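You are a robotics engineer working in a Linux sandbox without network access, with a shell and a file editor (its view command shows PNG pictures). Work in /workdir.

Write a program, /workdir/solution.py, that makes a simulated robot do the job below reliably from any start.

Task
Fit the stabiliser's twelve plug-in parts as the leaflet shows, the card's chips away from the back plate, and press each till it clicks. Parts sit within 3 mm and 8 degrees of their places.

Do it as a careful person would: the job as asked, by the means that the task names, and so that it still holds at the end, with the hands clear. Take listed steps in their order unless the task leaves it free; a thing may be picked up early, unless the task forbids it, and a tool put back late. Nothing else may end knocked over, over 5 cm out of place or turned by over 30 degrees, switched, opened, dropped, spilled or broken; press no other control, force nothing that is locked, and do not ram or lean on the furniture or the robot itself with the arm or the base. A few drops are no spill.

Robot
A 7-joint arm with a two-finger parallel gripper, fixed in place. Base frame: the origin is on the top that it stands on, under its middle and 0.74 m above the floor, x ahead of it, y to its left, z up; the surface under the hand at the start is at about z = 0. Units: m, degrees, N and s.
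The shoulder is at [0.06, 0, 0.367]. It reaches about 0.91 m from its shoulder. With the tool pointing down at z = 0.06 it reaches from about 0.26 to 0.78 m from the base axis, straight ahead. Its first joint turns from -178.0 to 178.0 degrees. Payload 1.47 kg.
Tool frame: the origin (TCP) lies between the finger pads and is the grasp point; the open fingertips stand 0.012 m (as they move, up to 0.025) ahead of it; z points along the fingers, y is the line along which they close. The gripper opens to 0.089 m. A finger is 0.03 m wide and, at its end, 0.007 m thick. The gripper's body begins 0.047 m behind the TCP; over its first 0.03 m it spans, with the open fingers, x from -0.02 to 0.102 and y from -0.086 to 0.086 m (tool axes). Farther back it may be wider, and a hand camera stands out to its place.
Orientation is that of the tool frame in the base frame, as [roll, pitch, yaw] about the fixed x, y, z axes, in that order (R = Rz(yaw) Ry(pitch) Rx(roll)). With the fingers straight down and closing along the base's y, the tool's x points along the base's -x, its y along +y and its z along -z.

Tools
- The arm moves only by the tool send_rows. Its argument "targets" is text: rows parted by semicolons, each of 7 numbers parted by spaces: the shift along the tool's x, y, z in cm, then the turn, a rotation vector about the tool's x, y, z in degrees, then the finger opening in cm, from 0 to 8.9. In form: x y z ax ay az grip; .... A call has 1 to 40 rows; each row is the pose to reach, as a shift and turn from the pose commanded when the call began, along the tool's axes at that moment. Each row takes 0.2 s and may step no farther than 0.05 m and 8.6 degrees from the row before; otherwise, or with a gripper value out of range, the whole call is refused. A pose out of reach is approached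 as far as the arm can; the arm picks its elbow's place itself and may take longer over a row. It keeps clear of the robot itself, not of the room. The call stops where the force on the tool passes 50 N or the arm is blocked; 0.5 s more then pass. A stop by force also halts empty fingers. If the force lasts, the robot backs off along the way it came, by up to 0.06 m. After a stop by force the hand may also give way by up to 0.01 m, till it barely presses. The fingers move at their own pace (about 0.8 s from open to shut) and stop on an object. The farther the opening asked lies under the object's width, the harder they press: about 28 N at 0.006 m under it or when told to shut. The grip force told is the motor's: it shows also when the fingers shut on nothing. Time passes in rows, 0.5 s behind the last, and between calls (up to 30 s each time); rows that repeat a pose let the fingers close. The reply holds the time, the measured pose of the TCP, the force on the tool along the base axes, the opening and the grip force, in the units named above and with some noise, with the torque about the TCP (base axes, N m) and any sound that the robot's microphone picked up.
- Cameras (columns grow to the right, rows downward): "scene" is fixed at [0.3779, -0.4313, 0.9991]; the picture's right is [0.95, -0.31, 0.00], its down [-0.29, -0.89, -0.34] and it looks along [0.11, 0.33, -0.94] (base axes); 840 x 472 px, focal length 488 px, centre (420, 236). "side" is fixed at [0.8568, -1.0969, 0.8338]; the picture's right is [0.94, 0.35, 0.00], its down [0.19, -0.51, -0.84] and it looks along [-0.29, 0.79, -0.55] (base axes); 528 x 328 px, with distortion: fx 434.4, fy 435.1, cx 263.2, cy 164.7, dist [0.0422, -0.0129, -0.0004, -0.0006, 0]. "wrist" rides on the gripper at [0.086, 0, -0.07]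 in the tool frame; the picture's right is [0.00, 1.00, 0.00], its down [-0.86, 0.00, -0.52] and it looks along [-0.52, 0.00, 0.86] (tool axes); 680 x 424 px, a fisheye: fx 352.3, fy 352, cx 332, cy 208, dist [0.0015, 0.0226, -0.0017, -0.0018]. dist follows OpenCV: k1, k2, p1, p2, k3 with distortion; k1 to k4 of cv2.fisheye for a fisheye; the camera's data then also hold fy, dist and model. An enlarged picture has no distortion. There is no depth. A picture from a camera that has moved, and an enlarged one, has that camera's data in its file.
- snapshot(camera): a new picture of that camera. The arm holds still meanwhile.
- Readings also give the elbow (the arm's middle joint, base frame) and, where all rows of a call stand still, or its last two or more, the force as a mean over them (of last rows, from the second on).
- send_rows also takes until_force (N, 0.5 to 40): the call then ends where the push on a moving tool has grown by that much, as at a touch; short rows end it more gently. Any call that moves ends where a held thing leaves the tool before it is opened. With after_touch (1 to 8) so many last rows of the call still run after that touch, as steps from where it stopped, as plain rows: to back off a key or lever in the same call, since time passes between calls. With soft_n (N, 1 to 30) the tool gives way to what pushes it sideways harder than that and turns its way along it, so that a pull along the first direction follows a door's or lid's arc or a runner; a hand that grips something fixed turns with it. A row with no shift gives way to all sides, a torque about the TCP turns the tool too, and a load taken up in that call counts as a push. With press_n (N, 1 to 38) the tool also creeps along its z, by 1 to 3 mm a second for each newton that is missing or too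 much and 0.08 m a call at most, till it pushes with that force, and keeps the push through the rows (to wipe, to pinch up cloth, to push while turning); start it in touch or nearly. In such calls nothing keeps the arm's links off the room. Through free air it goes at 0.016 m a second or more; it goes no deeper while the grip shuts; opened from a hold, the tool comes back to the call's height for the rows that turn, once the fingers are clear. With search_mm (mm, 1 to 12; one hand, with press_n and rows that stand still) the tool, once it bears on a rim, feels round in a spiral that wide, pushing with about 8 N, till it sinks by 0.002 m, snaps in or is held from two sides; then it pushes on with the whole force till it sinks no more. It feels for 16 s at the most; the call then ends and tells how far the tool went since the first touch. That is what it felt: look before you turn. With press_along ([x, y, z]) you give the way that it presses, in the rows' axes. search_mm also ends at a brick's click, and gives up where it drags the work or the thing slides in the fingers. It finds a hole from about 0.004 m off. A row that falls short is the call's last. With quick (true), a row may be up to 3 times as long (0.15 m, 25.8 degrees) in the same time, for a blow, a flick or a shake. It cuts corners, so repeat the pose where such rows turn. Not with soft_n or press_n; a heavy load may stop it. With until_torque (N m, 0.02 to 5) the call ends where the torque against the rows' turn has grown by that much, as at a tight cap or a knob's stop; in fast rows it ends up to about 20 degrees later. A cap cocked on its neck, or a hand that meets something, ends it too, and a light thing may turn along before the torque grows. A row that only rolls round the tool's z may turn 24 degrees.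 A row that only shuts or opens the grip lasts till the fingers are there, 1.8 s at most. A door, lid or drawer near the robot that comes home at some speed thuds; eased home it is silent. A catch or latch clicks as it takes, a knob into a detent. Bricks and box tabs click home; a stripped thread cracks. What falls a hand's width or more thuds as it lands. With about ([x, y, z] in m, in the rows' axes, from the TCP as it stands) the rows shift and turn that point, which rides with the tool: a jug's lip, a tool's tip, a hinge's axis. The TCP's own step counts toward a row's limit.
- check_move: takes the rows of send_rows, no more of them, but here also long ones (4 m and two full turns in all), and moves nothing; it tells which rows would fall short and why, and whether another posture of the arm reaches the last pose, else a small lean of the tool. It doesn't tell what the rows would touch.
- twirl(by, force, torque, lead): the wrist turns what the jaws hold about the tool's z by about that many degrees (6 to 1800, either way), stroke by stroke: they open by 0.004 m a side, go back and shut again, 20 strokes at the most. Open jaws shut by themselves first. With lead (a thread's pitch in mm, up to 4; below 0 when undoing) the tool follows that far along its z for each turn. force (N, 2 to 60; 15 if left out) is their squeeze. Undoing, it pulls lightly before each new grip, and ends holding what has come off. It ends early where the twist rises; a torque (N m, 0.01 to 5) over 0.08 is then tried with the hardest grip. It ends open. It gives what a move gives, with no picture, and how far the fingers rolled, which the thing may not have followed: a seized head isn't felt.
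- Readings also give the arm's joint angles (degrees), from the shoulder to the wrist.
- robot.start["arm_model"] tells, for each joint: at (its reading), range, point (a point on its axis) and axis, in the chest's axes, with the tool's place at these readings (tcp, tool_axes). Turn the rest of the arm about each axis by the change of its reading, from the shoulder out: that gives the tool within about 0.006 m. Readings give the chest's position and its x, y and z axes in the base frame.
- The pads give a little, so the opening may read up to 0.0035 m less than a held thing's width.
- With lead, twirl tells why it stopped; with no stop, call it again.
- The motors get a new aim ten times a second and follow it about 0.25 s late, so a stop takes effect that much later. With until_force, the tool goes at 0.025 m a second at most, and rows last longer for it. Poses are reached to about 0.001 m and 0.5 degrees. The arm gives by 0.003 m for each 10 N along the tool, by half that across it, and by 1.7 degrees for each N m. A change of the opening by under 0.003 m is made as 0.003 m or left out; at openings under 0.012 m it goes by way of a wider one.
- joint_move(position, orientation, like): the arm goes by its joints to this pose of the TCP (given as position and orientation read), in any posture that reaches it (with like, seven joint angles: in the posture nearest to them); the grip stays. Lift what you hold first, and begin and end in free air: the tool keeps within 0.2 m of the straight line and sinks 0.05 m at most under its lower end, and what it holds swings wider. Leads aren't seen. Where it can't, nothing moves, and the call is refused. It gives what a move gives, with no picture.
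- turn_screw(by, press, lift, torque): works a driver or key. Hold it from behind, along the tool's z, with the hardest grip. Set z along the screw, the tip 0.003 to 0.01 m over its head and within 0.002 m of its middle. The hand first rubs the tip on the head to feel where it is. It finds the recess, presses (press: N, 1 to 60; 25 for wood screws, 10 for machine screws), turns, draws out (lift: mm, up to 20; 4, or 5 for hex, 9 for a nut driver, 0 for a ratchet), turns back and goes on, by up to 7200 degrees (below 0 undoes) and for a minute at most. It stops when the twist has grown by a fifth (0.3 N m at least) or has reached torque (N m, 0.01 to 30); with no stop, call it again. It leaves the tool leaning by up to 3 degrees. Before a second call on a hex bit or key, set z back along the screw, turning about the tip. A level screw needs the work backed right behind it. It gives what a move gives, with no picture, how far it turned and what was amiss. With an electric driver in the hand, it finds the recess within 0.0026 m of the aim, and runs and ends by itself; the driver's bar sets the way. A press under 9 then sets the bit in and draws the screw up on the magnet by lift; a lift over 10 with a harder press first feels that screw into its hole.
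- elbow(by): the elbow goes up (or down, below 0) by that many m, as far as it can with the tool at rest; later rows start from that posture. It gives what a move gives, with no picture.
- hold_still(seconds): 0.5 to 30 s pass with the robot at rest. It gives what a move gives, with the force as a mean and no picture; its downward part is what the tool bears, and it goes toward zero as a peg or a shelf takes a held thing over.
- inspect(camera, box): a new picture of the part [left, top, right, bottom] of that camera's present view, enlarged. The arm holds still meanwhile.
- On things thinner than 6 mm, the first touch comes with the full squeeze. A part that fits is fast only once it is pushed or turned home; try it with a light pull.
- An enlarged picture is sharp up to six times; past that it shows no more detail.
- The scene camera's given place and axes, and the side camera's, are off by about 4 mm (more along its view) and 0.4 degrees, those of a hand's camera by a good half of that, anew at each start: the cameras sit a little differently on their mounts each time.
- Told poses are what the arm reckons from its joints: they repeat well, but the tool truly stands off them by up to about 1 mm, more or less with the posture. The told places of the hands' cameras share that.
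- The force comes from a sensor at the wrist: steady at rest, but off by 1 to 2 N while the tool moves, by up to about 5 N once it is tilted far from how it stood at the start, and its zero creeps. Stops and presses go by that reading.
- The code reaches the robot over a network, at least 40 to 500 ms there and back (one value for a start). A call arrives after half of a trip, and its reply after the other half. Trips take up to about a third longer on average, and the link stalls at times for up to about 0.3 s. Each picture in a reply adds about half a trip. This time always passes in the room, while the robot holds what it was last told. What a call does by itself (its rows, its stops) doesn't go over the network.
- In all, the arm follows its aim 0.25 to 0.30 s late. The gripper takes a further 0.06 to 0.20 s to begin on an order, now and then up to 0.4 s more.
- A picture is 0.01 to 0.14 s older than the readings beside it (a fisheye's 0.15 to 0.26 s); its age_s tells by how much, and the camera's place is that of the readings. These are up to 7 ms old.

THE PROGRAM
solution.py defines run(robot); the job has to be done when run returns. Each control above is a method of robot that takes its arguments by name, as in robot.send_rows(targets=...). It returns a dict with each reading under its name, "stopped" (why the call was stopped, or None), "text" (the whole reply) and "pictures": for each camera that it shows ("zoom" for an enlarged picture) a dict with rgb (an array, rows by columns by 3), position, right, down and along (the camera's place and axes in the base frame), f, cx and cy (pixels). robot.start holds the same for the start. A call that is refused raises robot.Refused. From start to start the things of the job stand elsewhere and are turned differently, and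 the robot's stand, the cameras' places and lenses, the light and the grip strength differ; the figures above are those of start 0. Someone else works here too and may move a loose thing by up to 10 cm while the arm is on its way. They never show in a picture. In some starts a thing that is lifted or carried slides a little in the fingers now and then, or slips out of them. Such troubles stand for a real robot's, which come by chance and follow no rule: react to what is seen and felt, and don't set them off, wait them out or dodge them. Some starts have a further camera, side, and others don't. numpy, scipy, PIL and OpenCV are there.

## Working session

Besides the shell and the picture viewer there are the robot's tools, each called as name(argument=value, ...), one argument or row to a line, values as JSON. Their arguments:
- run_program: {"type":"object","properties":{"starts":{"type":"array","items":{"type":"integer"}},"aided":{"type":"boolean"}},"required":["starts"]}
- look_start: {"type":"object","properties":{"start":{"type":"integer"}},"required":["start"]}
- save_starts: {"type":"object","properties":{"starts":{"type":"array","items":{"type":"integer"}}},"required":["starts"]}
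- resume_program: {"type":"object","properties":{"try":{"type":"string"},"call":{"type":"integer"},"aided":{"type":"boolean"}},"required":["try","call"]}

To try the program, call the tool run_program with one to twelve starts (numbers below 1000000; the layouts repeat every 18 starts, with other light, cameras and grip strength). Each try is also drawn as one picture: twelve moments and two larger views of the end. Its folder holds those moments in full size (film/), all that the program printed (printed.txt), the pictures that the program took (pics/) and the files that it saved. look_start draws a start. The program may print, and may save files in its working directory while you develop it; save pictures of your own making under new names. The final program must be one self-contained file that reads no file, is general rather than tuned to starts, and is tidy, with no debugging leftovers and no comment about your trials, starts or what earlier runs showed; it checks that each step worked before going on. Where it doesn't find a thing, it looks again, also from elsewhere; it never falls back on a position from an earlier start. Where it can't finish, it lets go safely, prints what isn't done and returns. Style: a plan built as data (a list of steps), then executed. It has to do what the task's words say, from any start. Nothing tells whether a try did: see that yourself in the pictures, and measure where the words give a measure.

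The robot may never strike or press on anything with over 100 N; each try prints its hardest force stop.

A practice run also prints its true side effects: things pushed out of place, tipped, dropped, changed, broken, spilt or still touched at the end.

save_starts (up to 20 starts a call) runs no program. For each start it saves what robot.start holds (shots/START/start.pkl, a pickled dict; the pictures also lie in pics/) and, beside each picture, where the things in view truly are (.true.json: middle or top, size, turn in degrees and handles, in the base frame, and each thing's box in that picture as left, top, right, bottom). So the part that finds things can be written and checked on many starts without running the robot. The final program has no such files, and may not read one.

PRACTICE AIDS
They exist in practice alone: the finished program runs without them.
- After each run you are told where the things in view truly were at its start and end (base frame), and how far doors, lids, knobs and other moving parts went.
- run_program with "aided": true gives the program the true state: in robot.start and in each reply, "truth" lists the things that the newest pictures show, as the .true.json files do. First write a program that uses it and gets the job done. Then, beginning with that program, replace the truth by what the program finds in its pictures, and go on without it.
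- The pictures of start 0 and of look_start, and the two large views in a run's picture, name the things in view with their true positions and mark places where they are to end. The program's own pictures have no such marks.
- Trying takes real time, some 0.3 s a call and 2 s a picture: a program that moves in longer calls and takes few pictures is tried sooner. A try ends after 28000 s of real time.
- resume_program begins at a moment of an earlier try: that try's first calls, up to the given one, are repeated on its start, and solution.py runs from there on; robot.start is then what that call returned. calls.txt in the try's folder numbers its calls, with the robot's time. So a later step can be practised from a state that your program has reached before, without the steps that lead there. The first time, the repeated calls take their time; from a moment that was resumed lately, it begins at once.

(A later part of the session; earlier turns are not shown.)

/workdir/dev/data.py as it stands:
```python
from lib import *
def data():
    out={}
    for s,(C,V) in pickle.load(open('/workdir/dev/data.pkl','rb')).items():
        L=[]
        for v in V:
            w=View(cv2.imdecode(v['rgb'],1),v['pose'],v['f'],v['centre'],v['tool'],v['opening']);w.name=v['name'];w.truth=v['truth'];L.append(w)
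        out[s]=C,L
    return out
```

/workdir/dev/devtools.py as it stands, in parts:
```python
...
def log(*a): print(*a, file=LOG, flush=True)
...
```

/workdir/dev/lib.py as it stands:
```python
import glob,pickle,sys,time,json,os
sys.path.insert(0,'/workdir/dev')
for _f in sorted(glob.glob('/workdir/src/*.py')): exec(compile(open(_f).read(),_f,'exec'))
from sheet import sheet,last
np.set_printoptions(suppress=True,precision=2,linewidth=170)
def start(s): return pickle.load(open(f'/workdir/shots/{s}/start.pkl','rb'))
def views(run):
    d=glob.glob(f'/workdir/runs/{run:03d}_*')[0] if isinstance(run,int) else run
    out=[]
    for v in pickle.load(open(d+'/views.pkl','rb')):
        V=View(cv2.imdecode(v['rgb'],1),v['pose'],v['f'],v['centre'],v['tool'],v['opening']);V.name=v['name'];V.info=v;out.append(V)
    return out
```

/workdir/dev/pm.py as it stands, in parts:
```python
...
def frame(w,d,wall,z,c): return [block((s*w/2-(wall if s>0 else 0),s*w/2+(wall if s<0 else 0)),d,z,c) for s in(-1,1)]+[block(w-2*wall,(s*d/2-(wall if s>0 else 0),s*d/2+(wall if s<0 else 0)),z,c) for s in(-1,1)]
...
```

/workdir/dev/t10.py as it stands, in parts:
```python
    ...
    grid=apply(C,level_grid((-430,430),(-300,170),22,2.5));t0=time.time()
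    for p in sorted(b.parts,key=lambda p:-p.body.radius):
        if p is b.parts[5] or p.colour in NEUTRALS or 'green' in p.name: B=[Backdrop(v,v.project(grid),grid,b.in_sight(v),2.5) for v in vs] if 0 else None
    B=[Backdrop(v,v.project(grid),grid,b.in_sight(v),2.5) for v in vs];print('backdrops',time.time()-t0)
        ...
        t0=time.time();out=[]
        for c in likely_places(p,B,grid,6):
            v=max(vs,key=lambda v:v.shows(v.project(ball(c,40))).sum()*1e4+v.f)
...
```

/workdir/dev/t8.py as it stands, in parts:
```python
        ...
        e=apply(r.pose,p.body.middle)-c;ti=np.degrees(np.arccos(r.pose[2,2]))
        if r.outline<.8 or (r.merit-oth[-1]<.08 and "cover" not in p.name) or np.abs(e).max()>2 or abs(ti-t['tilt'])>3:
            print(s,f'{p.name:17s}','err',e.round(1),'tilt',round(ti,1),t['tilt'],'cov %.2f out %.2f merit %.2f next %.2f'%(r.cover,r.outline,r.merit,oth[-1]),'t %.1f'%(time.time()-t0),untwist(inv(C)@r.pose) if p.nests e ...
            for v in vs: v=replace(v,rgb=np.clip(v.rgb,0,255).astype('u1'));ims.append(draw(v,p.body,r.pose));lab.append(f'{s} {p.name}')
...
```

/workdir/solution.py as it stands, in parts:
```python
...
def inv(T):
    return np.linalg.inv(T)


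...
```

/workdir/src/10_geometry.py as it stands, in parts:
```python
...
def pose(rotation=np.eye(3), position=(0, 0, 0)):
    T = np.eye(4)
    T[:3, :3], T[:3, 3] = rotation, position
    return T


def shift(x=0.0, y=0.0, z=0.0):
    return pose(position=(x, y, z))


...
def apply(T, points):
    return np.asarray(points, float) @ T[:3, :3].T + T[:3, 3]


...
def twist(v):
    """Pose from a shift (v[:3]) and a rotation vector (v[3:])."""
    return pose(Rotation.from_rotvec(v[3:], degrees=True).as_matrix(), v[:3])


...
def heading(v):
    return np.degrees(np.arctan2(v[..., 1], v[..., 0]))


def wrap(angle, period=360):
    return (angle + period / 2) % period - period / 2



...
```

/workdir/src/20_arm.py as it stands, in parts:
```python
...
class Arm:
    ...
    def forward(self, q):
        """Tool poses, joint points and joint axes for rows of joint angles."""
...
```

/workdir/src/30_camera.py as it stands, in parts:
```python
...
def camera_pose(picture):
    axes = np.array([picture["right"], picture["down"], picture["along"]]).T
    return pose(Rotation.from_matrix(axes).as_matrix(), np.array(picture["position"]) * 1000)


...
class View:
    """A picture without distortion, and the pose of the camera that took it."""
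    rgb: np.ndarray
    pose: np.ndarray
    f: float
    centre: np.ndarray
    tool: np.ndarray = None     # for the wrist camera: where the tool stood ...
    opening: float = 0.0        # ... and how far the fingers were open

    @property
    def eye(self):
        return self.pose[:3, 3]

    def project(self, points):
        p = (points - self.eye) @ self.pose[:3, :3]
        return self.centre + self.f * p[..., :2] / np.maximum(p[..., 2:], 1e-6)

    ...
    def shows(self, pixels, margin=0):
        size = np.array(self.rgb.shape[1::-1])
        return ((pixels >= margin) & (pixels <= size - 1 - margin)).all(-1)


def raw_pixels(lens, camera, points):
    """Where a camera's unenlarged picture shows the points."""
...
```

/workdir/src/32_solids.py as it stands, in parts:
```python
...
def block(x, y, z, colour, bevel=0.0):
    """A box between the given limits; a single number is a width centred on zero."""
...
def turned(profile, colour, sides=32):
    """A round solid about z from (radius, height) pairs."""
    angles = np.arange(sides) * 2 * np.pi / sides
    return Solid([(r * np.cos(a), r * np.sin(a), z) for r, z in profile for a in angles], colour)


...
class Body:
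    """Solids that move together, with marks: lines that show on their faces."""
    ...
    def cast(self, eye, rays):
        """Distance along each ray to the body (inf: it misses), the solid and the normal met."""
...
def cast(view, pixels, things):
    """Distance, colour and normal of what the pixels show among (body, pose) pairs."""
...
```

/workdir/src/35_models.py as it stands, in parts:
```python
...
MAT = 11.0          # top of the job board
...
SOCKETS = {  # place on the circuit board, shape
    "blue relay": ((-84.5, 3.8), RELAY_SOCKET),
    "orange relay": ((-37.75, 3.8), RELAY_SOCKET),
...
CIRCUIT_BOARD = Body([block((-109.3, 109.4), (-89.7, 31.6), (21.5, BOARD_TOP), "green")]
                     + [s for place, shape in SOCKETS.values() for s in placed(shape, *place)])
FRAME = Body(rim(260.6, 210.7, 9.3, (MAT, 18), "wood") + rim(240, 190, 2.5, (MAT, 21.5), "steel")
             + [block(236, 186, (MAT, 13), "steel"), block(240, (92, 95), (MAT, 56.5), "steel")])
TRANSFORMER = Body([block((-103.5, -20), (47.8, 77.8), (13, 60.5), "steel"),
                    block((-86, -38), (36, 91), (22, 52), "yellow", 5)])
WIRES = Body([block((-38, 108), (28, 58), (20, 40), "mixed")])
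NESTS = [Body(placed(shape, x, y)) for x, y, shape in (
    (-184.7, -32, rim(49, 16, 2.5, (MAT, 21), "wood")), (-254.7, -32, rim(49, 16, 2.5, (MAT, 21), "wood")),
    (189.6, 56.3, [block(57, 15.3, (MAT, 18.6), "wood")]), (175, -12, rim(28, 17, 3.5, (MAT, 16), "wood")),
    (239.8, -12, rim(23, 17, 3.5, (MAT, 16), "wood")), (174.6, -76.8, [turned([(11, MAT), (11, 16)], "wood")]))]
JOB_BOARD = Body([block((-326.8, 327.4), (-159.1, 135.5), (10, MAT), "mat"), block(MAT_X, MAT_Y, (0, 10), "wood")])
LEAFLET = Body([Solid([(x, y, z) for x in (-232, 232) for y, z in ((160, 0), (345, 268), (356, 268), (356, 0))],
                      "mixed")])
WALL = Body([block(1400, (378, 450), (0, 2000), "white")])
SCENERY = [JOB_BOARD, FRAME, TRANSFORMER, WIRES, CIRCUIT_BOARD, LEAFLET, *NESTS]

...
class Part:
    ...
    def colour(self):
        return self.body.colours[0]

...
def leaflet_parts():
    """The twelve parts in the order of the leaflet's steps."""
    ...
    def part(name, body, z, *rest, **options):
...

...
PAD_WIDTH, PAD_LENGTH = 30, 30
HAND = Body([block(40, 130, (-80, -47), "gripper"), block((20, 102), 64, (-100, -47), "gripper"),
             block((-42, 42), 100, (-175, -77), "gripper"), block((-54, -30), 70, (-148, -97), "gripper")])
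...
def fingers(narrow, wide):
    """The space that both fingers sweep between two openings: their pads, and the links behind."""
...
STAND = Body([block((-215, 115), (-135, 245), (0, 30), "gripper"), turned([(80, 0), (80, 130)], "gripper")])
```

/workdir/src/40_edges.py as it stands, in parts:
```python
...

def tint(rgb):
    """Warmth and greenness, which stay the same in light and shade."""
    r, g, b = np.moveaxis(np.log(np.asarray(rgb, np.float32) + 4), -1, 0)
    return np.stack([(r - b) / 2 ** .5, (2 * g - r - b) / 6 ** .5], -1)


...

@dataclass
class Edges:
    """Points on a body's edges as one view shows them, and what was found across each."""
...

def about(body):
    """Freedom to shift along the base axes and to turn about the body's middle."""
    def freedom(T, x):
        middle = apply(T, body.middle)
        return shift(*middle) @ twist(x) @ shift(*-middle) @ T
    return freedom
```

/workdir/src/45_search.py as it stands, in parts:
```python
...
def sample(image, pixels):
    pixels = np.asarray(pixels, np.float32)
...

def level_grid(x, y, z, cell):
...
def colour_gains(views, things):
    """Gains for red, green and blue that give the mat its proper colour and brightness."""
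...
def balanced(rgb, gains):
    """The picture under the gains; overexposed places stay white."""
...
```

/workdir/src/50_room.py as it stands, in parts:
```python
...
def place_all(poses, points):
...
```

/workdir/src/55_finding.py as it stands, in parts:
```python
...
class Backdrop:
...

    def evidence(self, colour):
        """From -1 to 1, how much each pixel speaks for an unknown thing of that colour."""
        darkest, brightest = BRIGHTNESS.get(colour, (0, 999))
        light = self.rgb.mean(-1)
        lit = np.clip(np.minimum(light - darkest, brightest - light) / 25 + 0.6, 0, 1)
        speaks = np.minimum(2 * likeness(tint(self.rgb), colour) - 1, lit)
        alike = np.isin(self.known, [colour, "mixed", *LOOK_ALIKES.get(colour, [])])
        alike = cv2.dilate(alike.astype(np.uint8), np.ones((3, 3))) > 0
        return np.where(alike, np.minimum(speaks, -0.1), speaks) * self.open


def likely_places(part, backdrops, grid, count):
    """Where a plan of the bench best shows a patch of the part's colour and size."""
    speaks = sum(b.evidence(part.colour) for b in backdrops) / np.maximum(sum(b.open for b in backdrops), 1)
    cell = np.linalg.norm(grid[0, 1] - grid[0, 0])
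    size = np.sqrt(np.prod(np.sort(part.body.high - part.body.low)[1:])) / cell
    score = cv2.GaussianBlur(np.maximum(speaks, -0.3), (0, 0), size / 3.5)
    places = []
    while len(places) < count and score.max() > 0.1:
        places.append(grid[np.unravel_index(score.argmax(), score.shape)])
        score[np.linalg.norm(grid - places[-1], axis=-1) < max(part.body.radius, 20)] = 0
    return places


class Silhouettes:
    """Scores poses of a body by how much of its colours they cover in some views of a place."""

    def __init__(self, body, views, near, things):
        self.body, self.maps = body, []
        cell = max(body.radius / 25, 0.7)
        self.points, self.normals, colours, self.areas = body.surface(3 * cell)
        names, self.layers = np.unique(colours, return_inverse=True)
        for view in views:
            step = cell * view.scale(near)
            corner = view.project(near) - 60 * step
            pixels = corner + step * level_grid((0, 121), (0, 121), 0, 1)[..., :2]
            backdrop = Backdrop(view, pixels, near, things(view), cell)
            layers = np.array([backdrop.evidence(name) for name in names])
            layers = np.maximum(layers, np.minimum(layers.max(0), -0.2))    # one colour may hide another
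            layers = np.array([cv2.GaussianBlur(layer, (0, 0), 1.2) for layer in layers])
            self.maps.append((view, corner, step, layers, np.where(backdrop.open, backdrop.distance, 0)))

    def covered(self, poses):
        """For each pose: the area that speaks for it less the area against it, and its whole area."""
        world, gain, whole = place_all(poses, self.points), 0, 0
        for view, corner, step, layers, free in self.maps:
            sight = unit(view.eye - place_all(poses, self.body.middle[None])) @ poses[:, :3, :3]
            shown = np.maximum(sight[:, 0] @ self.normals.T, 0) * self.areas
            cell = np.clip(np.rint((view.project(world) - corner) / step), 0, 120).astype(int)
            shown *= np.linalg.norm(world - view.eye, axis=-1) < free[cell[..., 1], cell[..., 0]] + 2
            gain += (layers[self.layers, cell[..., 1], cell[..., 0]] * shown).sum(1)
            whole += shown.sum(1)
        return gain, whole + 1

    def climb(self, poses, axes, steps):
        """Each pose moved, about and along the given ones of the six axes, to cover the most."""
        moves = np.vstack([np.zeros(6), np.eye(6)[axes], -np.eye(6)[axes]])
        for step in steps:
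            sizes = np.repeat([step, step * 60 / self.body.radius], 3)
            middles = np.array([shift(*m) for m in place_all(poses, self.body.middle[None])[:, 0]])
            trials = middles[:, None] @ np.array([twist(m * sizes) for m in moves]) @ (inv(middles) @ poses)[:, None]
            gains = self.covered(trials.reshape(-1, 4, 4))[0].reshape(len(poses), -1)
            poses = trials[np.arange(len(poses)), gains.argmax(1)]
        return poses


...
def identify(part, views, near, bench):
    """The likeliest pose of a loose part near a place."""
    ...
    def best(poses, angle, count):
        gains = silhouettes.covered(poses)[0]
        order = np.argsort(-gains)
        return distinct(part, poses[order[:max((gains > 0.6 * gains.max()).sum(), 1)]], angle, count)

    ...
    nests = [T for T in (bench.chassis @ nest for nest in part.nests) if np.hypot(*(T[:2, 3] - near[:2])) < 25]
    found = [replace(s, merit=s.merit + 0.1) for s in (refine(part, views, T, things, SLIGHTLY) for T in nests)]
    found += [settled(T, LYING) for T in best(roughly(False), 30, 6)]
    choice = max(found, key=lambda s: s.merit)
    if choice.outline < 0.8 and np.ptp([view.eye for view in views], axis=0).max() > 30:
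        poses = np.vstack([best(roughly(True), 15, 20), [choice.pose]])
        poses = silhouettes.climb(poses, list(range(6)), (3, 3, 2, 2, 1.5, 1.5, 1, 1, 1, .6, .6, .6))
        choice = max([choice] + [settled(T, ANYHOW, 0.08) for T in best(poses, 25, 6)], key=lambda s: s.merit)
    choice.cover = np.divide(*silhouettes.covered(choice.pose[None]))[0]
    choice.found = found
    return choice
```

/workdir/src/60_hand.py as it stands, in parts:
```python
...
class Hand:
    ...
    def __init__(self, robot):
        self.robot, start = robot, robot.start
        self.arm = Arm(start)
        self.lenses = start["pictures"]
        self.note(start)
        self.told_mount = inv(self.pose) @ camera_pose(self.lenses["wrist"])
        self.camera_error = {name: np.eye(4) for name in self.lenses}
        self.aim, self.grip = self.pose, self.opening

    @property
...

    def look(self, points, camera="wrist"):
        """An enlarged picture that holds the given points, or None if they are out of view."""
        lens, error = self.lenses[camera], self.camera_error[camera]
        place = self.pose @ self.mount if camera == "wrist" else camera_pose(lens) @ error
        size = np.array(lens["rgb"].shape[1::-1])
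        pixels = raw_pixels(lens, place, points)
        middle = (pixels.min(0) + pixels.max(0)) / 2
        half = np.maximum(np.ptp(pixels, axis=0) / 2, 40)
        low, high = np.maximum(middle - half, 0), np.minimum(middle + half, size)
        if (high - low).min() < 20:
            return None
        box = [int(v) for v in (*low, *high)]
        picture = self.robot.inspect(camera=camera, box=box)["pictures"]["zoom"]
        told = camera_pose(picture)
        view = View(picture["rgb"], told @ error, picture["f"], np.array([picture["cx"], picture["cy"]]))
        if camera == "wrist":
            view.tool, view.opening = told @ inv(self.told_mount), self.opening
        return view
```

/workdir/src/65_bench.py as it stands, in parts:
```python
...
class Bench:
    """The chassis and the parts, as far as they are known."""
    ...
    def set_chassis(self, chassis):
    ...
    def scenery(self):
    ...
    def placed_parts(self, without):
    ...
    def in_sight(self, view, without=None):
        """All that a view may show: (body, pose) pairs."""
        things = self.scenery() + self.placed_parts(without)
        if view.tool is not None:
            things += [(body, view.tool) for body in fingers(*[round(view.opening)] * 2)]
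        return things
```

View /workdir/view/a.png

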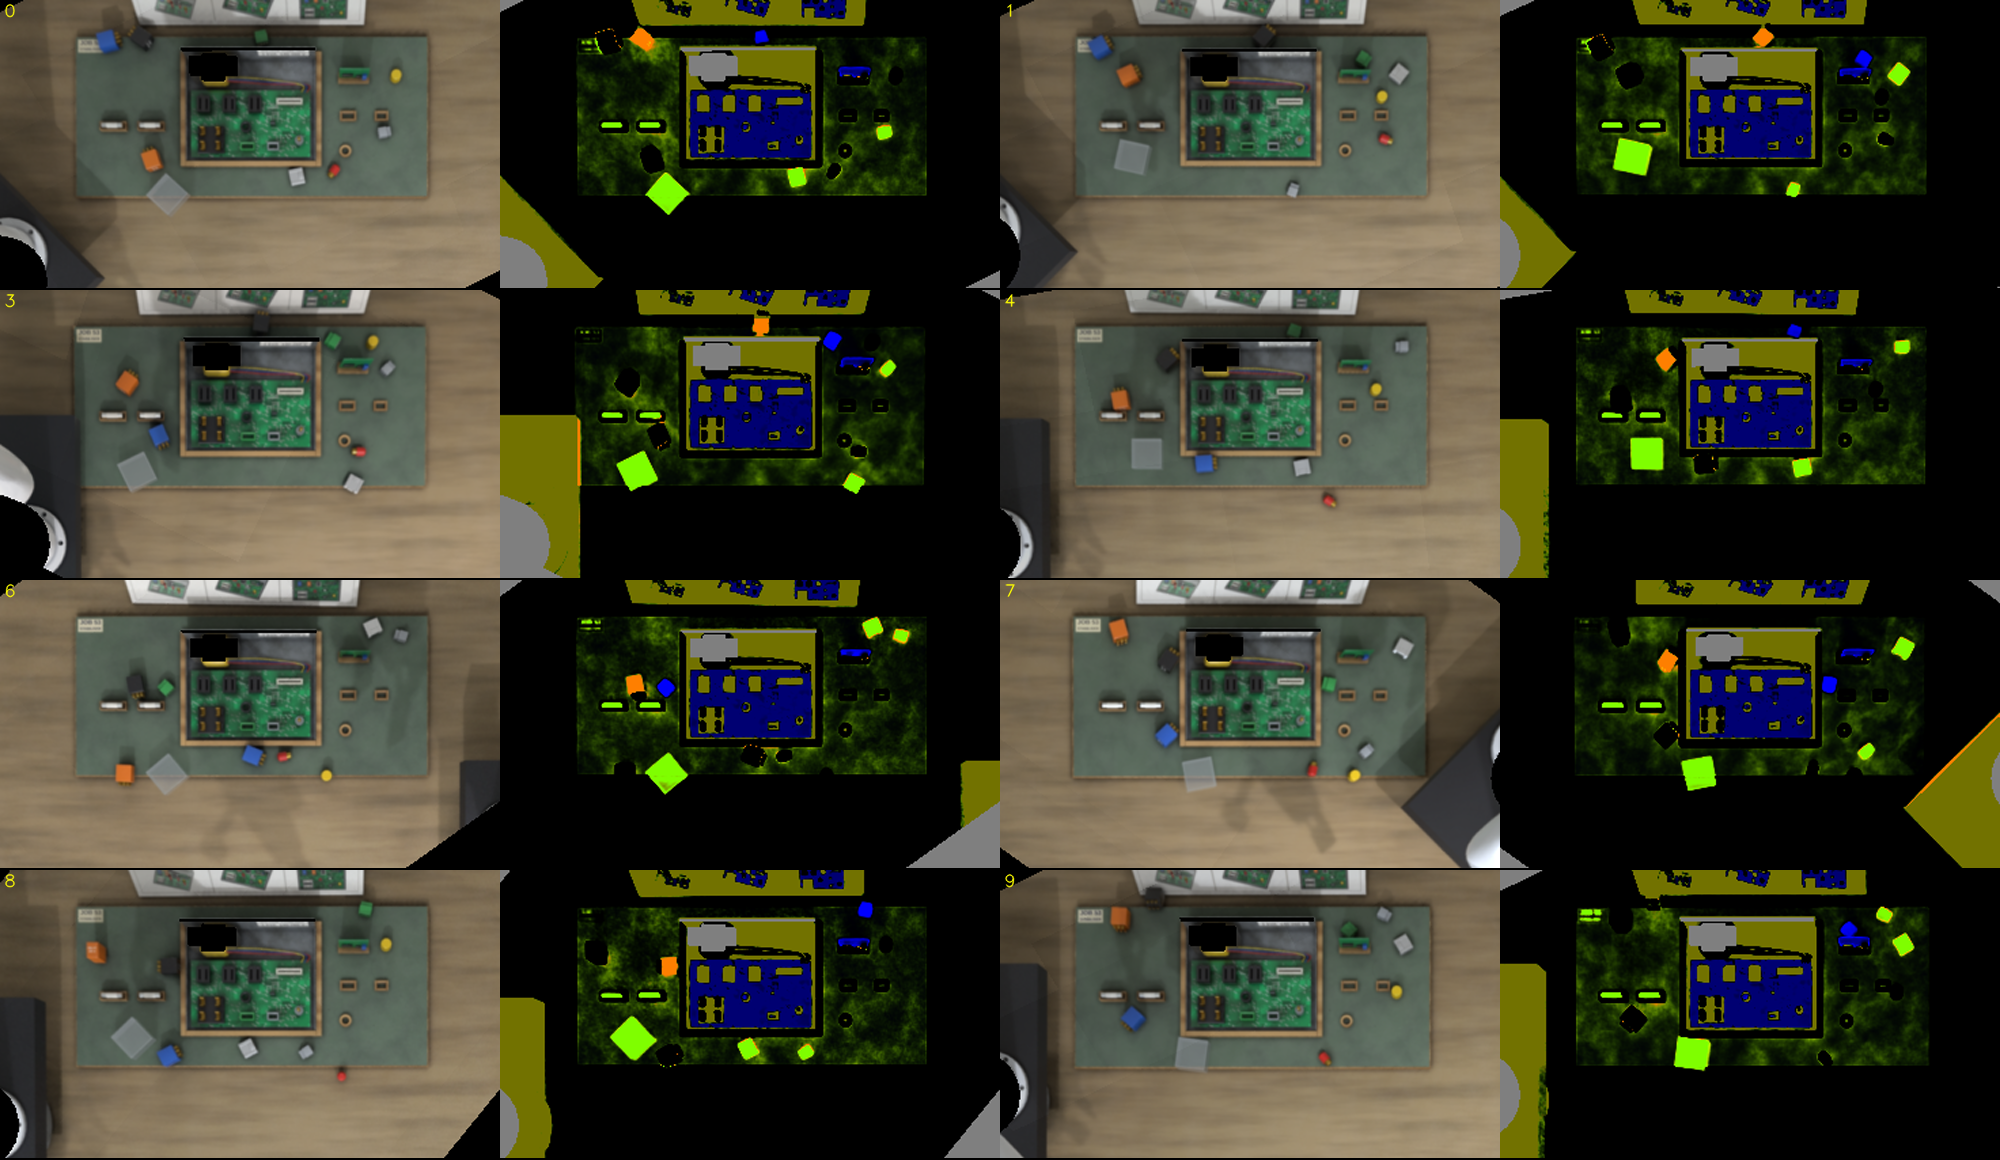

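```bash
cd /workdir
cat > src/31_colours.py <<'E'

# --------------------------------------------------------------------------- colours

HUES = {    # hue, its spread, and the weakest and strongest tint that count as the colour
    "blue": (183, 12, 0.35, 1.6), "orange": (2, 7, 0.68, 1.8), "red": (-27, 7, 0.55, 1.9),
    "yellow": (25, 5, 0.65, 1.9), "brass": (20, 7, 0.5, 1.8), "green": (105, 14, 0.33, 1.1),
    "mat": (95, 28, 0.08, 0.22), "wood": (8, 9, 0.2, 0.62),
}
GREYS = {   # least and most warmth, least and most brightness
    "black": (-0.06, 0.1, 0, 85), "grey": (-0.09, 0.06, 80, 999), "white": (-0.06, 0.09, 80, 999),
    "clear": (-0.08, 0.14, 80, 999), "steel": (-0.07, 0.07, 0, 999), "robot": (-0.07, 0.07, 0, 999),
}
LOOK_ALIKES = {"orange": ["wood", "brass"], "brass": ["wood", "yellow", "orange"], "yellow": ["brass"],
               **dict.fromkeys(GREYS, list(GREYS))}
MAT_COLOUR = np.array([87, 100, 88])


def tint(rgb):
    """Warmth and greenness, which stay the same in light and shade."""
    r, g, b = np.moveaxis(np.log(np.asarray(rgb, np.float32) + 4), -1, 0)
    return np.stack([(r - b) / 2 ** .5, (2 * g - r - b) / 6 ** .5], -1)


def likeness(tints, colour):
    """From 0 to 1, how much the tints look like the named colour."""
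    if colour in GREYS:
        coolest, warmest = GREYS[colour][:2]
        off = np.square((tints - np.clip(tints, (coolest, -0.05), (warmest, 0.055))) / 0.02).sum(-1)
    else:
        hue, spread, weakest, strongest = HUES[colour]
        strength = np.linalg.norm(tints, axis=-1)
        nearest = np.clip(strength, weakest, strongest)
        off = ((strength - nearest) / (0.2 * nearest + 0.01)) ** 2 + (wrap(heading(tints) - hue) / spread) ** 2
    return np.exp(-off / 2)
E
python3 - <<'E'
s=open('src/40_edges.py').read()
s=s[:s.index('def tint(rgb):')]+s[s.index('@dataclass\nclass Edges'):]
s=s[:s.index('def about(body):')]+'''def about(body, frame=np.eye(4)):
    """Freedom to shift along the frame's axes and to turn about the body's middle."""
    def freedom(T, x):
        pivot = pose(frame[:3, :3], apply(T, body.middle))
        return pivot @ twist(x) @ inv(pivot) @ T
    return freedom
'''
open('src/40_edges.py','w').write(s)
s=open('src/35_models.py').read()
s=s.replace('"gripper"','"robot"')
s=s.replace('SCENERY = [JOB_BOARD, FRAME, TRANSFORMER, WIRES, CIRCUIT_BOARD, LEAFLET, *NESTS]','''LABEL = Body([block((-325, -277), (102, 132), (MAT, MAT + 0.1), "mixed")])
SCENERY = [JOB_BOARD, FRAME, TRANSFORMER, WIRES, CIRCUIT_BOARD, LEAFLET, LABEL, *NESTS]
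LANDMARKS = Body([solid for body in (JOB_BOARD, FRAME, CIRCUIT_BOARD, *NESTS) for solid in body.solids])''')
s=s.replace('''STAND = Body([block((-215, 115), (-135, 245), (0, 30), "robot"), turned([(80, 0), (80, 130)], "robot")])''','''STAND = Body([block((-215, 119), (-139, 249), (0, 30), "robot"), turned([(80, 0), (80, 130)], "robot")])
ARM_PIECE = Body([block(160, 160, 160, "robot", 40)])''')
open('src/35_models.py','w').write(s)
s=open('src/30_camera.py').read()
s=s.replace('''    tool: np.ndarray = None     # for the wrist camera: where the tool stood ...
    opening: float = 0.0        # ... and how far the fingers were open
''','''    tool: np.ndarray = None     # for the wrist camera: where the tool stood
    robot: tuple = ()           # the robot's own pieces that may show, as (body, pose) pairs
''')
open('src/30_camera.py','w').write(s)
s=open('src/65_bench.py').read()
s=s[:s.index('        things = self.scenery() + self.placed_parts(without)')]+'''        return [*self.scenery(), (STAND, np.eye(4)), *self.placed_parts(without), *view.robot]
'''
open('src/65_bench.py','w').write(s)
s=open('src/60_hand.py').read()
s=s[:s.index('    def look(self, points, camera="wrist"):')]+'''    def look(self, points=None, camera="wrist"):
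        """An enlarged picture that holds the given points, or None if they are out of view."""
        lens, error = self.lenses[camera], self.camera_error[camera]
        low, high = np.zeros(2), np.array(lens["rgb"].shape[1::-1])
        if points is not None:
            place = self.pose @ self.mount if camera == "wrist" else camera_pose(lens) @ error
            pixels = raw_pixels(lens, place, points)
            middle = (pixels.min(0) + pixels.max(0)) / 2
            half = np.maximum(np.ptp(pixels, axis=0) / 2, 40)
            low, high = np.maximum(middle - half, low), np.minimum(middle + half, high)
        if (high - low).min() < 20:
            return None
        picture = self.robot.inspect(camera=camera, box=[int(v) for v in (*low, *high)])["pictures"]["zoom"]
        told = camera_pose(picture)
        view = View(balanced(picture["rgb"], self.gains[camera]), told @ error, picture["f"],
                    np.array([picture["cx"], picture["cy"]]))
        view.robot = [(body, self.pose) for body in fingers(*[round(self.opening)] * 2)]
        if camera == "wrist":
            view.tool = told @ inv(self.told_mount)
        else:
            joints = self.arm.forward(self.joints)[1][0]
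            view.robot += [(HAND, self.pose)] + [(ARM_PIECE, shift(*point)) for a, b in zip(joints, joints[1:])
                                                 for point in np.linspace(a, b, 4)]
        return view
'''
s=s.replace('''        self.aim, self.grip = self.pose, self.opening
''','''        self.gains = {name: np.ones(3) for name in self.lenses}
        self.aim, self.grip = self.pose, self.opening
''')
open('src/60_hand.py','w').write(s)

s=open('src/55_finding.py').read()
s=s[:s.index('    def evidence(self, colour):')]+'''    def evidence(self, colour):
        """From -1 to 1, how much each pixel speaks for an unknown thing of that colour."""
        darkest, brightest = GREYS[colour][2:] if colour in GREYS else (0, 999)
        light = self.rgb.mean(-1)
        most = np.clip(np.minimum(light - darkest, brightest - light) / 25 + 0.6, 0, 1)
        most[self.known == "mixed"] *= 0.4
        alike = np.isin(self.known, [colour, *LOOK_ALIKES.get(colour, [])])
        most[cv2.dilate(alike.astype(np.uint8), np.ones((3, 3))) > 0] = -0.05
        return np.minimum(2 * likeness(tint(self.rgb), colour) - 1, most) * self.open


def likely_places(part, backdrops, grid, taken, count=5):
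    """Where a plan of the bench best shows a patch of the part's colour and size.

    taken: places, each with a radius, that do not come into question.
    """
    speaks = sum(b.evidence(part.colour) for b in backdrops) / np.maximum(sum(b.open for b in backdrops), 1)
    speaks = np.maximum(speaks, -0.1)
    cell = np.linalg.norm(grid[0, 1] - grid[0, 0])
    size = np.sqrt(np.prod(np.sort(part.body.high - part.body.low)[1:])) / cell
    score = cv2.GaussianBlur(speaks, (0, 0), size / 4) - cv2.GaussianBlur(speaks, (0, 0), size)
    for place, radius in taken:
        score[np.linalg.norm((grid - place)[..., :2], axis=-1) < radius] = 0
    places = []
    while len(places) < count and score.max() > 0.1:
        places.append(grid[np.unravel_index(score.argmax(), score.shape)])
        score[np.linalg.norm(grid - places[-1], axis=-1) < max(part.body.radius, 20)] = 0
    return places


'''+s[s.index('class Silhouettes:'):]
s=s.replace('''        self.body, self.maps = body, []''','''        self.body, self.maps, self.sharp = body, [], []''')
s=s.replace('''        names, self.layers = np.unique(colours, return_inverse=True)''','''        self.names, self.layers = np.unique(colours, return_inverse=True)''')
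s=s.replace('''for name in names])
''','''for name in self.names])
            free = np.where(backdrop.open, backdrop.distance, 0)
            self.sharp.append((view, pixels.reshape(-1, 2), layers.reshape(len(layers), -1), free.ravel()))
''').replace('layers, np.where(backdrop.open, backdrop.distance, 0)))','layers, free))')
s=s.replace('''        """For each pose: the area that speaks for it less the area against it, and its whole area."""
        world, gain, whole = place_all(poses, self.points), 0, 0''','''        """For each pose, the area that speaks for it less the area that speaks against it."""
        world, gain = place_all(poses, self.points), 0''')
s=s.replace('''            whole += shown.sum(1)
        return gain, whole + 1
''','''        return gain

    def cover(self, T):
        """From -1 to 1, how well the colours bear the pose out in the view where they do so least."""
        shares = []
        for view, pixels, layers, free in self.sharp:
            distance, colours, _ = cast(view, pixels, [(self.body, T)])
            shown = np.flatnonzero(distance < free + 1)
            if len(shown) > 0.3 * np.isfinite(distance).sum():
                shares.append(layers[np.searchsorted(self.names, colours[shown]), shown].mean())
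        return min(shares, default=-1)
''')
s=s.replace('self.covered(trials.reshape(-1, 4, 4))[0].reshape','self.covered(trials.reshape(-1, 4, 4)).reshape').replace('gains = silhouettes.covered(poses)[0]','gains = silhouettes.covered(poses)')
s=s.replace('choice.cover = np.divide(*silhouettes.covered(choice.pose[None]))[0]','choice.cover = silhouettes.cover(choice.pose)')
open('src/55_finding.py','w').write(s)
s=open('dev/data.py').read()
s=s.replace("v['tool'],v['opening']);","v['tool'],[] if v['tool'] is None else [(b,v['tool']) for b in fingers(89,89)]);")
open('dev/data.py','w').write(s)
s=open('dev/t10.py').read()
s=s.replace("likely_places(p,B,grid,6)","likely_places(p,B,grid,[(apply(q.pose,q.body.middle),q.body.radius*.8) for q in b.parts if q.pose is not None])+[(C@n)[:3,3] for n in p.nests]")
s=s.replace("        print(s,f'{p.name:17s}'","        if not out or er(out[0])>4 or out[0].outline<.8 or out[0].cover<.4 or any(r.merit+r.cover>1 and er(r)>9 for r in out[1:]): print(s,f'{p.name:17s}'")
open('dev/t10.py','w').write(s)
E
python3 dev/t10.py 0 1 3 4 6 7 8 9; sed -i 's/r.outline<.8 or/r.outline<.55 or r.cover<.5 or/' dev/t8.py; python3 dev/t8.py 1 3 4 6 7 8 9
```

```text
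1 rear fuse         err [ 0.4 -0.8 -0. ] tilt 0.3 0 cov 0.49 out 0.64 merit 0.94 next 0.00 t 0.4 [-184.96  -32.31   22.94    0.35   -0.06   -0.09]
1 trimmer cap       err [ 0.1 -0.9  0.4] tilt 0.1 0 cov 0.91 out 0.92 merit 1.12 next 1.07 t 0.4 
1 control card      err [-0.  -0.9  0.4] tilt 1.2 1 cov -0.14 out 0.69 merit 0.97 next 0.00 t 3.1 [190.04  58.24  11.52   1.22   0.49  -0.15]
3 rear fuse         err [-0.3 -0.4 -0.5] tilt 1.0 0 cov 0.39 out 0.62 merit 0.90 next 0.00 t 0.4 [-255.25  -31.8    22.73    0.78    0.65    0.24]
3 rear fuse         err [-0.  -0.2 -0.2] tilt 0.6 0 cov 0.32 out 0.65 merit 0.93 next 0.00 t 0.4 [-184.97  -31.55   22.97    0.08    0.59    1.24]
3 fuse cover        err [-0.4 -0.3 -2.5] tilt 0.4 0 cov 0.93 out 0.98 merit 1.15 next 1.10 t 0.3 
3 control card      err [-0.5 -0.6  0.1] tilt 1.6 1 cov -0.03 out 0.51 merit 0.78 next 0.00 t 2.9 [189.56  58.02  11.24   1.6   -0.07  -0.08]
4 orange relay      err [ 1.4 -0.3 -0.6] tilt 89.9 90 cov 0.16 out 0.91 merit 1.05 next 0.50 t 0.5 
4 rear fuse         err [ 1.  -0.4  0.1] tilt 0.8 0 cov 0.19 out 0.64 merit 0.93 next 0.00 t 0.4 [-254.65  -32.25   23.04   -0.58   -0.41    0.32]
4 rear fuse         err [ 0.8 -0.6 -0. ] tilt 0.8 0 cov 0.46 out 0.66 merit 0.95 next 0.00 t 0.4 [-184.89  -32.29   22.95   -0.69    0.1    -0.04]
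4 pilot lamp        err [ 0.7 -0.3 -0.4] tilt 89.7 90 cov 0.33 out 0.85 merit 0.93 next 0.00 t 0.5 
4 control card      err [ 0.9 -0.5 -1.5] tilt 1.5 1 cov 0.07 out 0.83 merit 1.11 next 0.00 t 0.5 [189.99  58.29   9.97   1.57   0.15   0.01]
6 rear fuse         err [-0.6 -1.7  0.3] tilt 0.8 0 cov 0.46 out 0.58 merit 0.87 next 0.00 t 0.3 [-184.59  -32.35   23.23   -0.01    0.74   -0.49]
6 fuse cover        err [-0.4 -0.7 -2.3] tilt 0.2 0 cov 0.93 out 0.95 merit 1.13 next 1.09 t 0.3 
6 control card      err [-0.7 -1.5 -0.1] tilt 1.6 1 cov 0.19 out 0.82 merit 1.09 next 0.00 t 0.6 [190.53  58.54  11.45   1.14  -1.23   0.45]
7 black relay       err [-1.9  0.2 -1.1] tilt 89.3 90 cov 0.42 out 0.85 merit 1.00 next 0.55 t 0.9 
8 rear fuse         err [ 0.4 -0.5 -0.4] tilt 0.1 0 cov 0.49 out 0.62 merit 0.90 next 0.00 t 0.3 [-255.18  -31.82   22.81   -0.01    0.14   -0.43]
8 pilot lamp        err [ 0.3 -1.  -0.8] tilt 0.4 0 cov 0.36 out 0.86 merit 0.98 next 0.00 t 0.5 
8 control card      err [ 0.3 -0.6 -0.9] tilt 1.7 1 cov 0.06 out 0.85 merit 1.12 next 0.00 t 0.5 [189.54  58.52  10.34   1.7    0.07   0.07]
8 orange relay      err [ 0.8 -1.1 -0.7] tilt 0.3 0 cov 0.09 out 0.92 merit 1.11 next 0.68 t 0.6 
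8 black relay       err [ 0.8 -1.3 -1.2] tilt 90.2 90 cov 0.48 out 0.83 merit 0.97 next 0.58 t 0.8 
9 rear fuse         err [ 1.1 -0.6 -0.1] tilt 0.2 0 cov 0.49 out 0.62 merit 0.92 next 0.00 t 0.3 [-184.56  -31.92   22.83   -0.11   -0.13    0.11]
9 pilot lamp        err [ 1.2 -1.  -0.1] tilt 89.5 90 cov 0.37 out 0.87 merit 1.03 next 0.00 t 0.2 
9 control card      err [ 1.  -0.8 -0.6] tilt 1.5 1 cov -0.28 out 0.78 merit 1.04 next 0.00 t 3.2 [190.6   57.65  10.95   1.23  -0.94   0.14]
9 black relay       err [ 0.9 -1.2 -0. ] tilt 118.4 118 cov 0.30 out 0.84 merit 0.90 next 0.21 t 3.3 
9 orange relay      err [ 1.1 -1.1 -0.8] tilt 89.9 90 cov 0.40 out 0.93 merit 1.08 next 0.79 t 0.8 Traceback (most recent call last):
  File "/workdir/dev/t10.py", line 11, in <module>
    if p is b.parts[5] or p.colour in NEUTRALS or 'green' in p.name: B=[Backdrop(v,v.project(grid),grid,b.in_sight(v),2.5) for v in vs] if 0 else None
                                      ^^^^^^^^
NameError: name 'NEUTRALS' is not defined
```

```bash
cd /workdir && sed -i '/NEUTRALS/d' dev/t10.py && sed -i 's/"orange": (2, 7, 0.68, 1.8), "red": (-27, 7, 0.55, 1.9)/"orange": (1, 7, 0.56, 1.8), "red": (-27, 7, 0.45, 1.9)/' src/31_colours.py && cat > dev/c2.py <<'E'
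from data import *
D=data();acc={}
for s in(1,3,4,7,9):
    C,V=D[s];b=Bench(leaflet_parts());b.set_chassis(C);g=colour_gains([v for v in V if v.name=='board'],b.in_sight)
    for nm in('control card','pilot lamp','blue relay'):
        p=[p for p in b.parts if p.name==nm][0]
        vs=[replace(v,rgb=balanced(v.rgb,g)) for v in V if v.name==nm];r=identify(p,vs,np.array(vs[0].__dict__.get('truth',[v for v in V if v.name==nm][0].truth)['centre'])*1000,b)
        for v in vs:
            px=level_grid((4,676),(4,676),0,5)[...,:2].reshape(-1,2);px=px[v.shows(px,2)];d,c,_=cast(v,px,[(p.body,r.pose)]);d2=cast(v,px,b.in_sight(v))[0]
            rgb=sample(cv2.blur(v.rgb,(5,5)),px[None])[0]
            for k in set(c)-{''}: acc.setdefault((nm,k),[]).append(rgb[(c==k)&(d<d2)])
for k,a in acc.items():
    a=np.vstack(a);t=tint(a);h0=heading(np.median(t,0));P=lambda x:np.percentile(x,[5,20,50,80,95])
    print(k,len(a),P(h0+wrap(heading(t)-h0)).round(),P(np.linalg.norm(t,axis=1)),P(a.mean(1)).round())
E
python3 dev/c2.py; python3 dev/t10.py 0 1 3 4 6 7 8 9
```

```text
('control card', np.str_('brass')) 60 [20. 22. 26. 42. 63.] [0.49 0.55 0.67 0.81 0.98] [19. 24. 32. 38. 43.]
('control card', np.str_('green')) 13128 [ 51.  86. 111. 118. 125.] [0.31 0.41 0.53 0.73 0.83] [30. 35. 41. 61. 83.]
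('control card', np.str_('black')) 798 [  8.  13. 118. 149. 187.] [0.03 0.05 0.14 0.31 0.41] [22. 29. 37. 54. 75.]
('control card', np.str_('blue')) 608 [-198. -182. -178. -175. -150.] [0.12 0.6  0.76 0.9  0.94] [33. 54. 74. 86. 97.]
('pilot lamp', np.str_('brass')) 4354 [13. 18. 19. 22. 30.] [0.22 0.63 0.84 0.92 1.06] [ 41.  60.  82. 113. 182.]
('pilot lamp', np.str_('red')) 15583 [-31. -27. -25. -21. -15.] [0.49 0.82 1.04 1.13 1.21] [ 35.  53.  79. 100. 132.]
('blue relay', np.str_('brass')) 3576 [16. 18. 19. 20. 30.] [0.23 0.54 0.75 0.86 0.92] [ 40.  56.  72. 111. 162.]
('blue relay', np.str_('blue')) 37190 [-180. -178. -177. -173. -169.] [0.31 0.53 0.74 0.85 0.88] [ 32.  51.  92. 107. 127.]  File "/workdir/dev/t10.py", line 11
    B=[Backdrop(v,v.project(grid),grid,b.in_sight(v),2.5) for v in vs];print('backdrops',time.time()-t0)
    ^
IndentationError: expected an indented block after 'for' statement on line 10
```

```bash
cd /workdir && sed -i 's/"green": (105, 14, 0.33, 1.1)/"green": (105, 24, 0.33, 1.1)/' src/31_colours.py && python3 - <<'E'
s=open('dev/t10.py').read()
s=s.replace("    for p in sorted(b.parts,key=lambda p:-p.body.radius):\n    B=","    B=").replace(";print('backdrops',time.time()-t0)","")
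open('dev/t10.py','w').write(s)
E
python3 dev/t10.py 0 1 3 4 6 7 8 9
```

```text
0 control card        1 c0.38 o0.83 m1.13 |   1 c0.36 o0.83 m1.13 | 186 c0.02 o0.41 m0.50 t1.1
0 black relay         1 c0.81 o0.94 m1.09 |  13 c0.87 o0.77 m0.90 | 389 c0.05 o0.76 m0.92 | 482 c-0.18 o0.33 m0.42 t1.4
0 rear fuse           1 c0.80 o0.88 m1.16 |   1 c0.80 o0.88 m1.16 |   1 c0.76 o0.88 m1.16 |   1 c0.76 o0.88 m1.16 t0.6
0 front fuse          1 c0.76 o0.88 m1.16 |   1 c0.76 o0.88 m1.16 |   1 c0.76 o0.88 m1.16 | 430 c0.99 o0.49 m0.52 t0.6
0 heat sink           1 c0.99 o0.97 m1.55 | 178 c0.75 o0.76 m1.13 | 357 c-0.59 o0.36 m0.12 | 244 c-1.00 o0.00 m0.00 t1.2
1 rear fuse           1 c0.83 o0.92 m1.20 |   1 c0.83 o0.92 m1.20 |   2 c0.83 o0.91 m1.18 |   2 c0.82 o0.91 m1.18 t0.4
1 front fuse          2 c0.83 o0.91 m1.18 |   2 c0.82 o0.91 m1.18 | 288 c0.97 o0.75 m0.85 | 467 c0.84 o0.48 m0.61 t0.4
1 heat sink           1 c1.00 o0.98 m1.48 | 580 c0.11 o0.84 m1.33 | 291 c0.31 o0.50 m0.94 | 521 c-1.00 o0.00 m0.00 t1.0
3 control card        0 c0.30 o0.83 m1.12 |   0 c0.29 o0.83 m1.12 |  62 c0.17 o0.37 m0.43 t1.1
3 black relay         8 c0.76 o0.86 m1.02 |   8 c0.50 o0.68 m0.52 | 243 c-0.24 o0.30 m0.41 |  83 c-0.04 o0.28 m0.07 t1.5
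3 rear fuse           1 c0.90 o0.97 m1.23 |   1 c0.90 o0.97 m1.23 |   1 c0.80 o0.96 m1.23 |   1 c0.79 o0.96 m1.23 t0.5
3 front fuse          1 c0.80 o0.96 m1.23 |   1 c0.79 o0.96 m1.23 | 440 c0.93 o0.70 m0.75 | 401 c1.00 o0.62 m0.66 t0.5
3 heat sink           1 c0.98 o0.98 m1.53 | 217 c0.43 o0.59 m0.95 | 322 c0.39 o0.55 m0.67 | 415 c-1.00 o0.00 m0.00 t1.3
4 rear fuse           1 c0.90 o0.95 m1.22 |   1 c0.89 o0.95 m1.22 |   1 c0.72 o0.88 m1.16 |   1 c0.72 o0.88 m1.16 t0.5
4 front fuse          1 c0.72 o0.88 m1.16 |   1 c0.72 o0.88 m1.16 | 480 c0.92 o0.73 m0.78 | 297 c0.93 o0.38 m0.54 t0.5
4 heat sink           0 c0.99 o0.96 m1.31 | 286 c0.73 o0.64 m1.04 | 363 c-0.41 o0.74 m1.02 | 302 c-1.00 o0.00 m0.00 t1.1
6 control card        2 c0.39 o0.79 m1.08 |   2 c0.37 o0.79 m1.08 | 356 c0.03 o0.36 m0.48 t1.1
6 blue relay          7 c0.97 o0.94 m1.09 t0.5
6 rear fuse           2 c0.84 o0.92 m1.21 |   2 c0.84 o0.92 m1.21 |   3 c0.81 o0.88 m1.17 |   3 c0.81 o0.88 m1.17 t0.5
6 front fuse          3 c0.81 o0.88 m1.17 |   3 c0.81 o0.88 m1.17 | 437 c0.99 o0.72 m0.76 | 481 c0.83 o0.70 m0.74 t0.5
6 heat sink           2 c0.93 o0.97 m1.40 |  53 c0.71 o0.94 m1.26 | 498 c-0.38 o0.79 m1.07 | 476 c-1.00 o0.00 m0.00 t1.2
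6 green link block    2 c0.93 o0.96 m1.11 | 356 c0.29 o0.85 m0.74 | 344 c0.25 o0.75 m0.58 | 342 c-1.00 o0.73 m0.56 t1.4
7 control card        1 c0.34 o0.82 m1.10 |   1 c0.33 o0.82 m1.10 |  69 c0.14 o0.28 m0.36 t1.0
7 blue relay          1 c0.90 o0.87 m0.94 |  12 c0.72 o0.59 m0.74 |   5 c0.58 o0.45 m0.53 t0.8
7 rear fuse           2 c0.96 o0.97 m1.24 |   2 c0.95 o0.97 m1.24 |   2 c0.95 o0.97 m1.24 |   2 c0.93 o0.97 m1.24 t0.5
7 front fuse          2 c0.94 o0.97 m1.24 |   2 c0.93 o0.97 m1.24 |   2 c0.93 o0.97 m1.24 | 403 c0.93 o0.70 m0.77 t0.5
7 heat sink           1 c0.95 o0.98 m1.34 | 207 c0.38 o0.46 m0.99 | 132 c0.40 o0.71 m0.71 | 555 c-0.42 o0.96 m0.93 t1.2
8 rear fuse           2 c0.86 o0.89 m1.17 |   2 c0.85 o0.89 m1.17 |   2 c0.66 o0.88 m1.16 |   2 c0.65 o0.88 m1.16 t0.5
8 front fuse          2 c0.66 o0.88 m1.16 |   2 c0.65 o0.88 m1.16 | 310 c0.99 o0.65 m0.70 | 207 c0.93 o0.49 m0.64 t0.5
8 heat sink           1 c0.99 o0.97 m1.56 | 109 c0.77 o0.82 m1.06 | 226 c-1.00 o0.00 m0.00 | 215 c-1.00 o0.00 m0.00 t1.1
9 black relay         6 c0.20 o0.52 m0.58 | 278 c0.00 o0.47 m0.23 | 268 c-0.04 o0.39 m0.21 | 198 c-0.03 o0.36 m0.16 t1.4
9 rear fuse           1 c0.79 o0.90 m1.19 |   1 c0.78 o0.90 m1.19 |   1 c0.80 o0.87 m1.16 |   1 c0.79 o0.87 m1.16 t0.5
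9 front fuse          1 c0.80 o0.87 m1.16 |   1 c0.79 o0.87 m1.16 | 478 c0.99 o0.73 m0.76 |   1 c-0.13 o0.90 m1.19 t0.5
9 heat sink           3 c0.96 o0.97 m1.54 |  60 c0.61 o0.77 m1.18 | 442 c-1.00 o0.00 m0.00 | 418 c-1.00 o0.00 m0.00 t1.1
```

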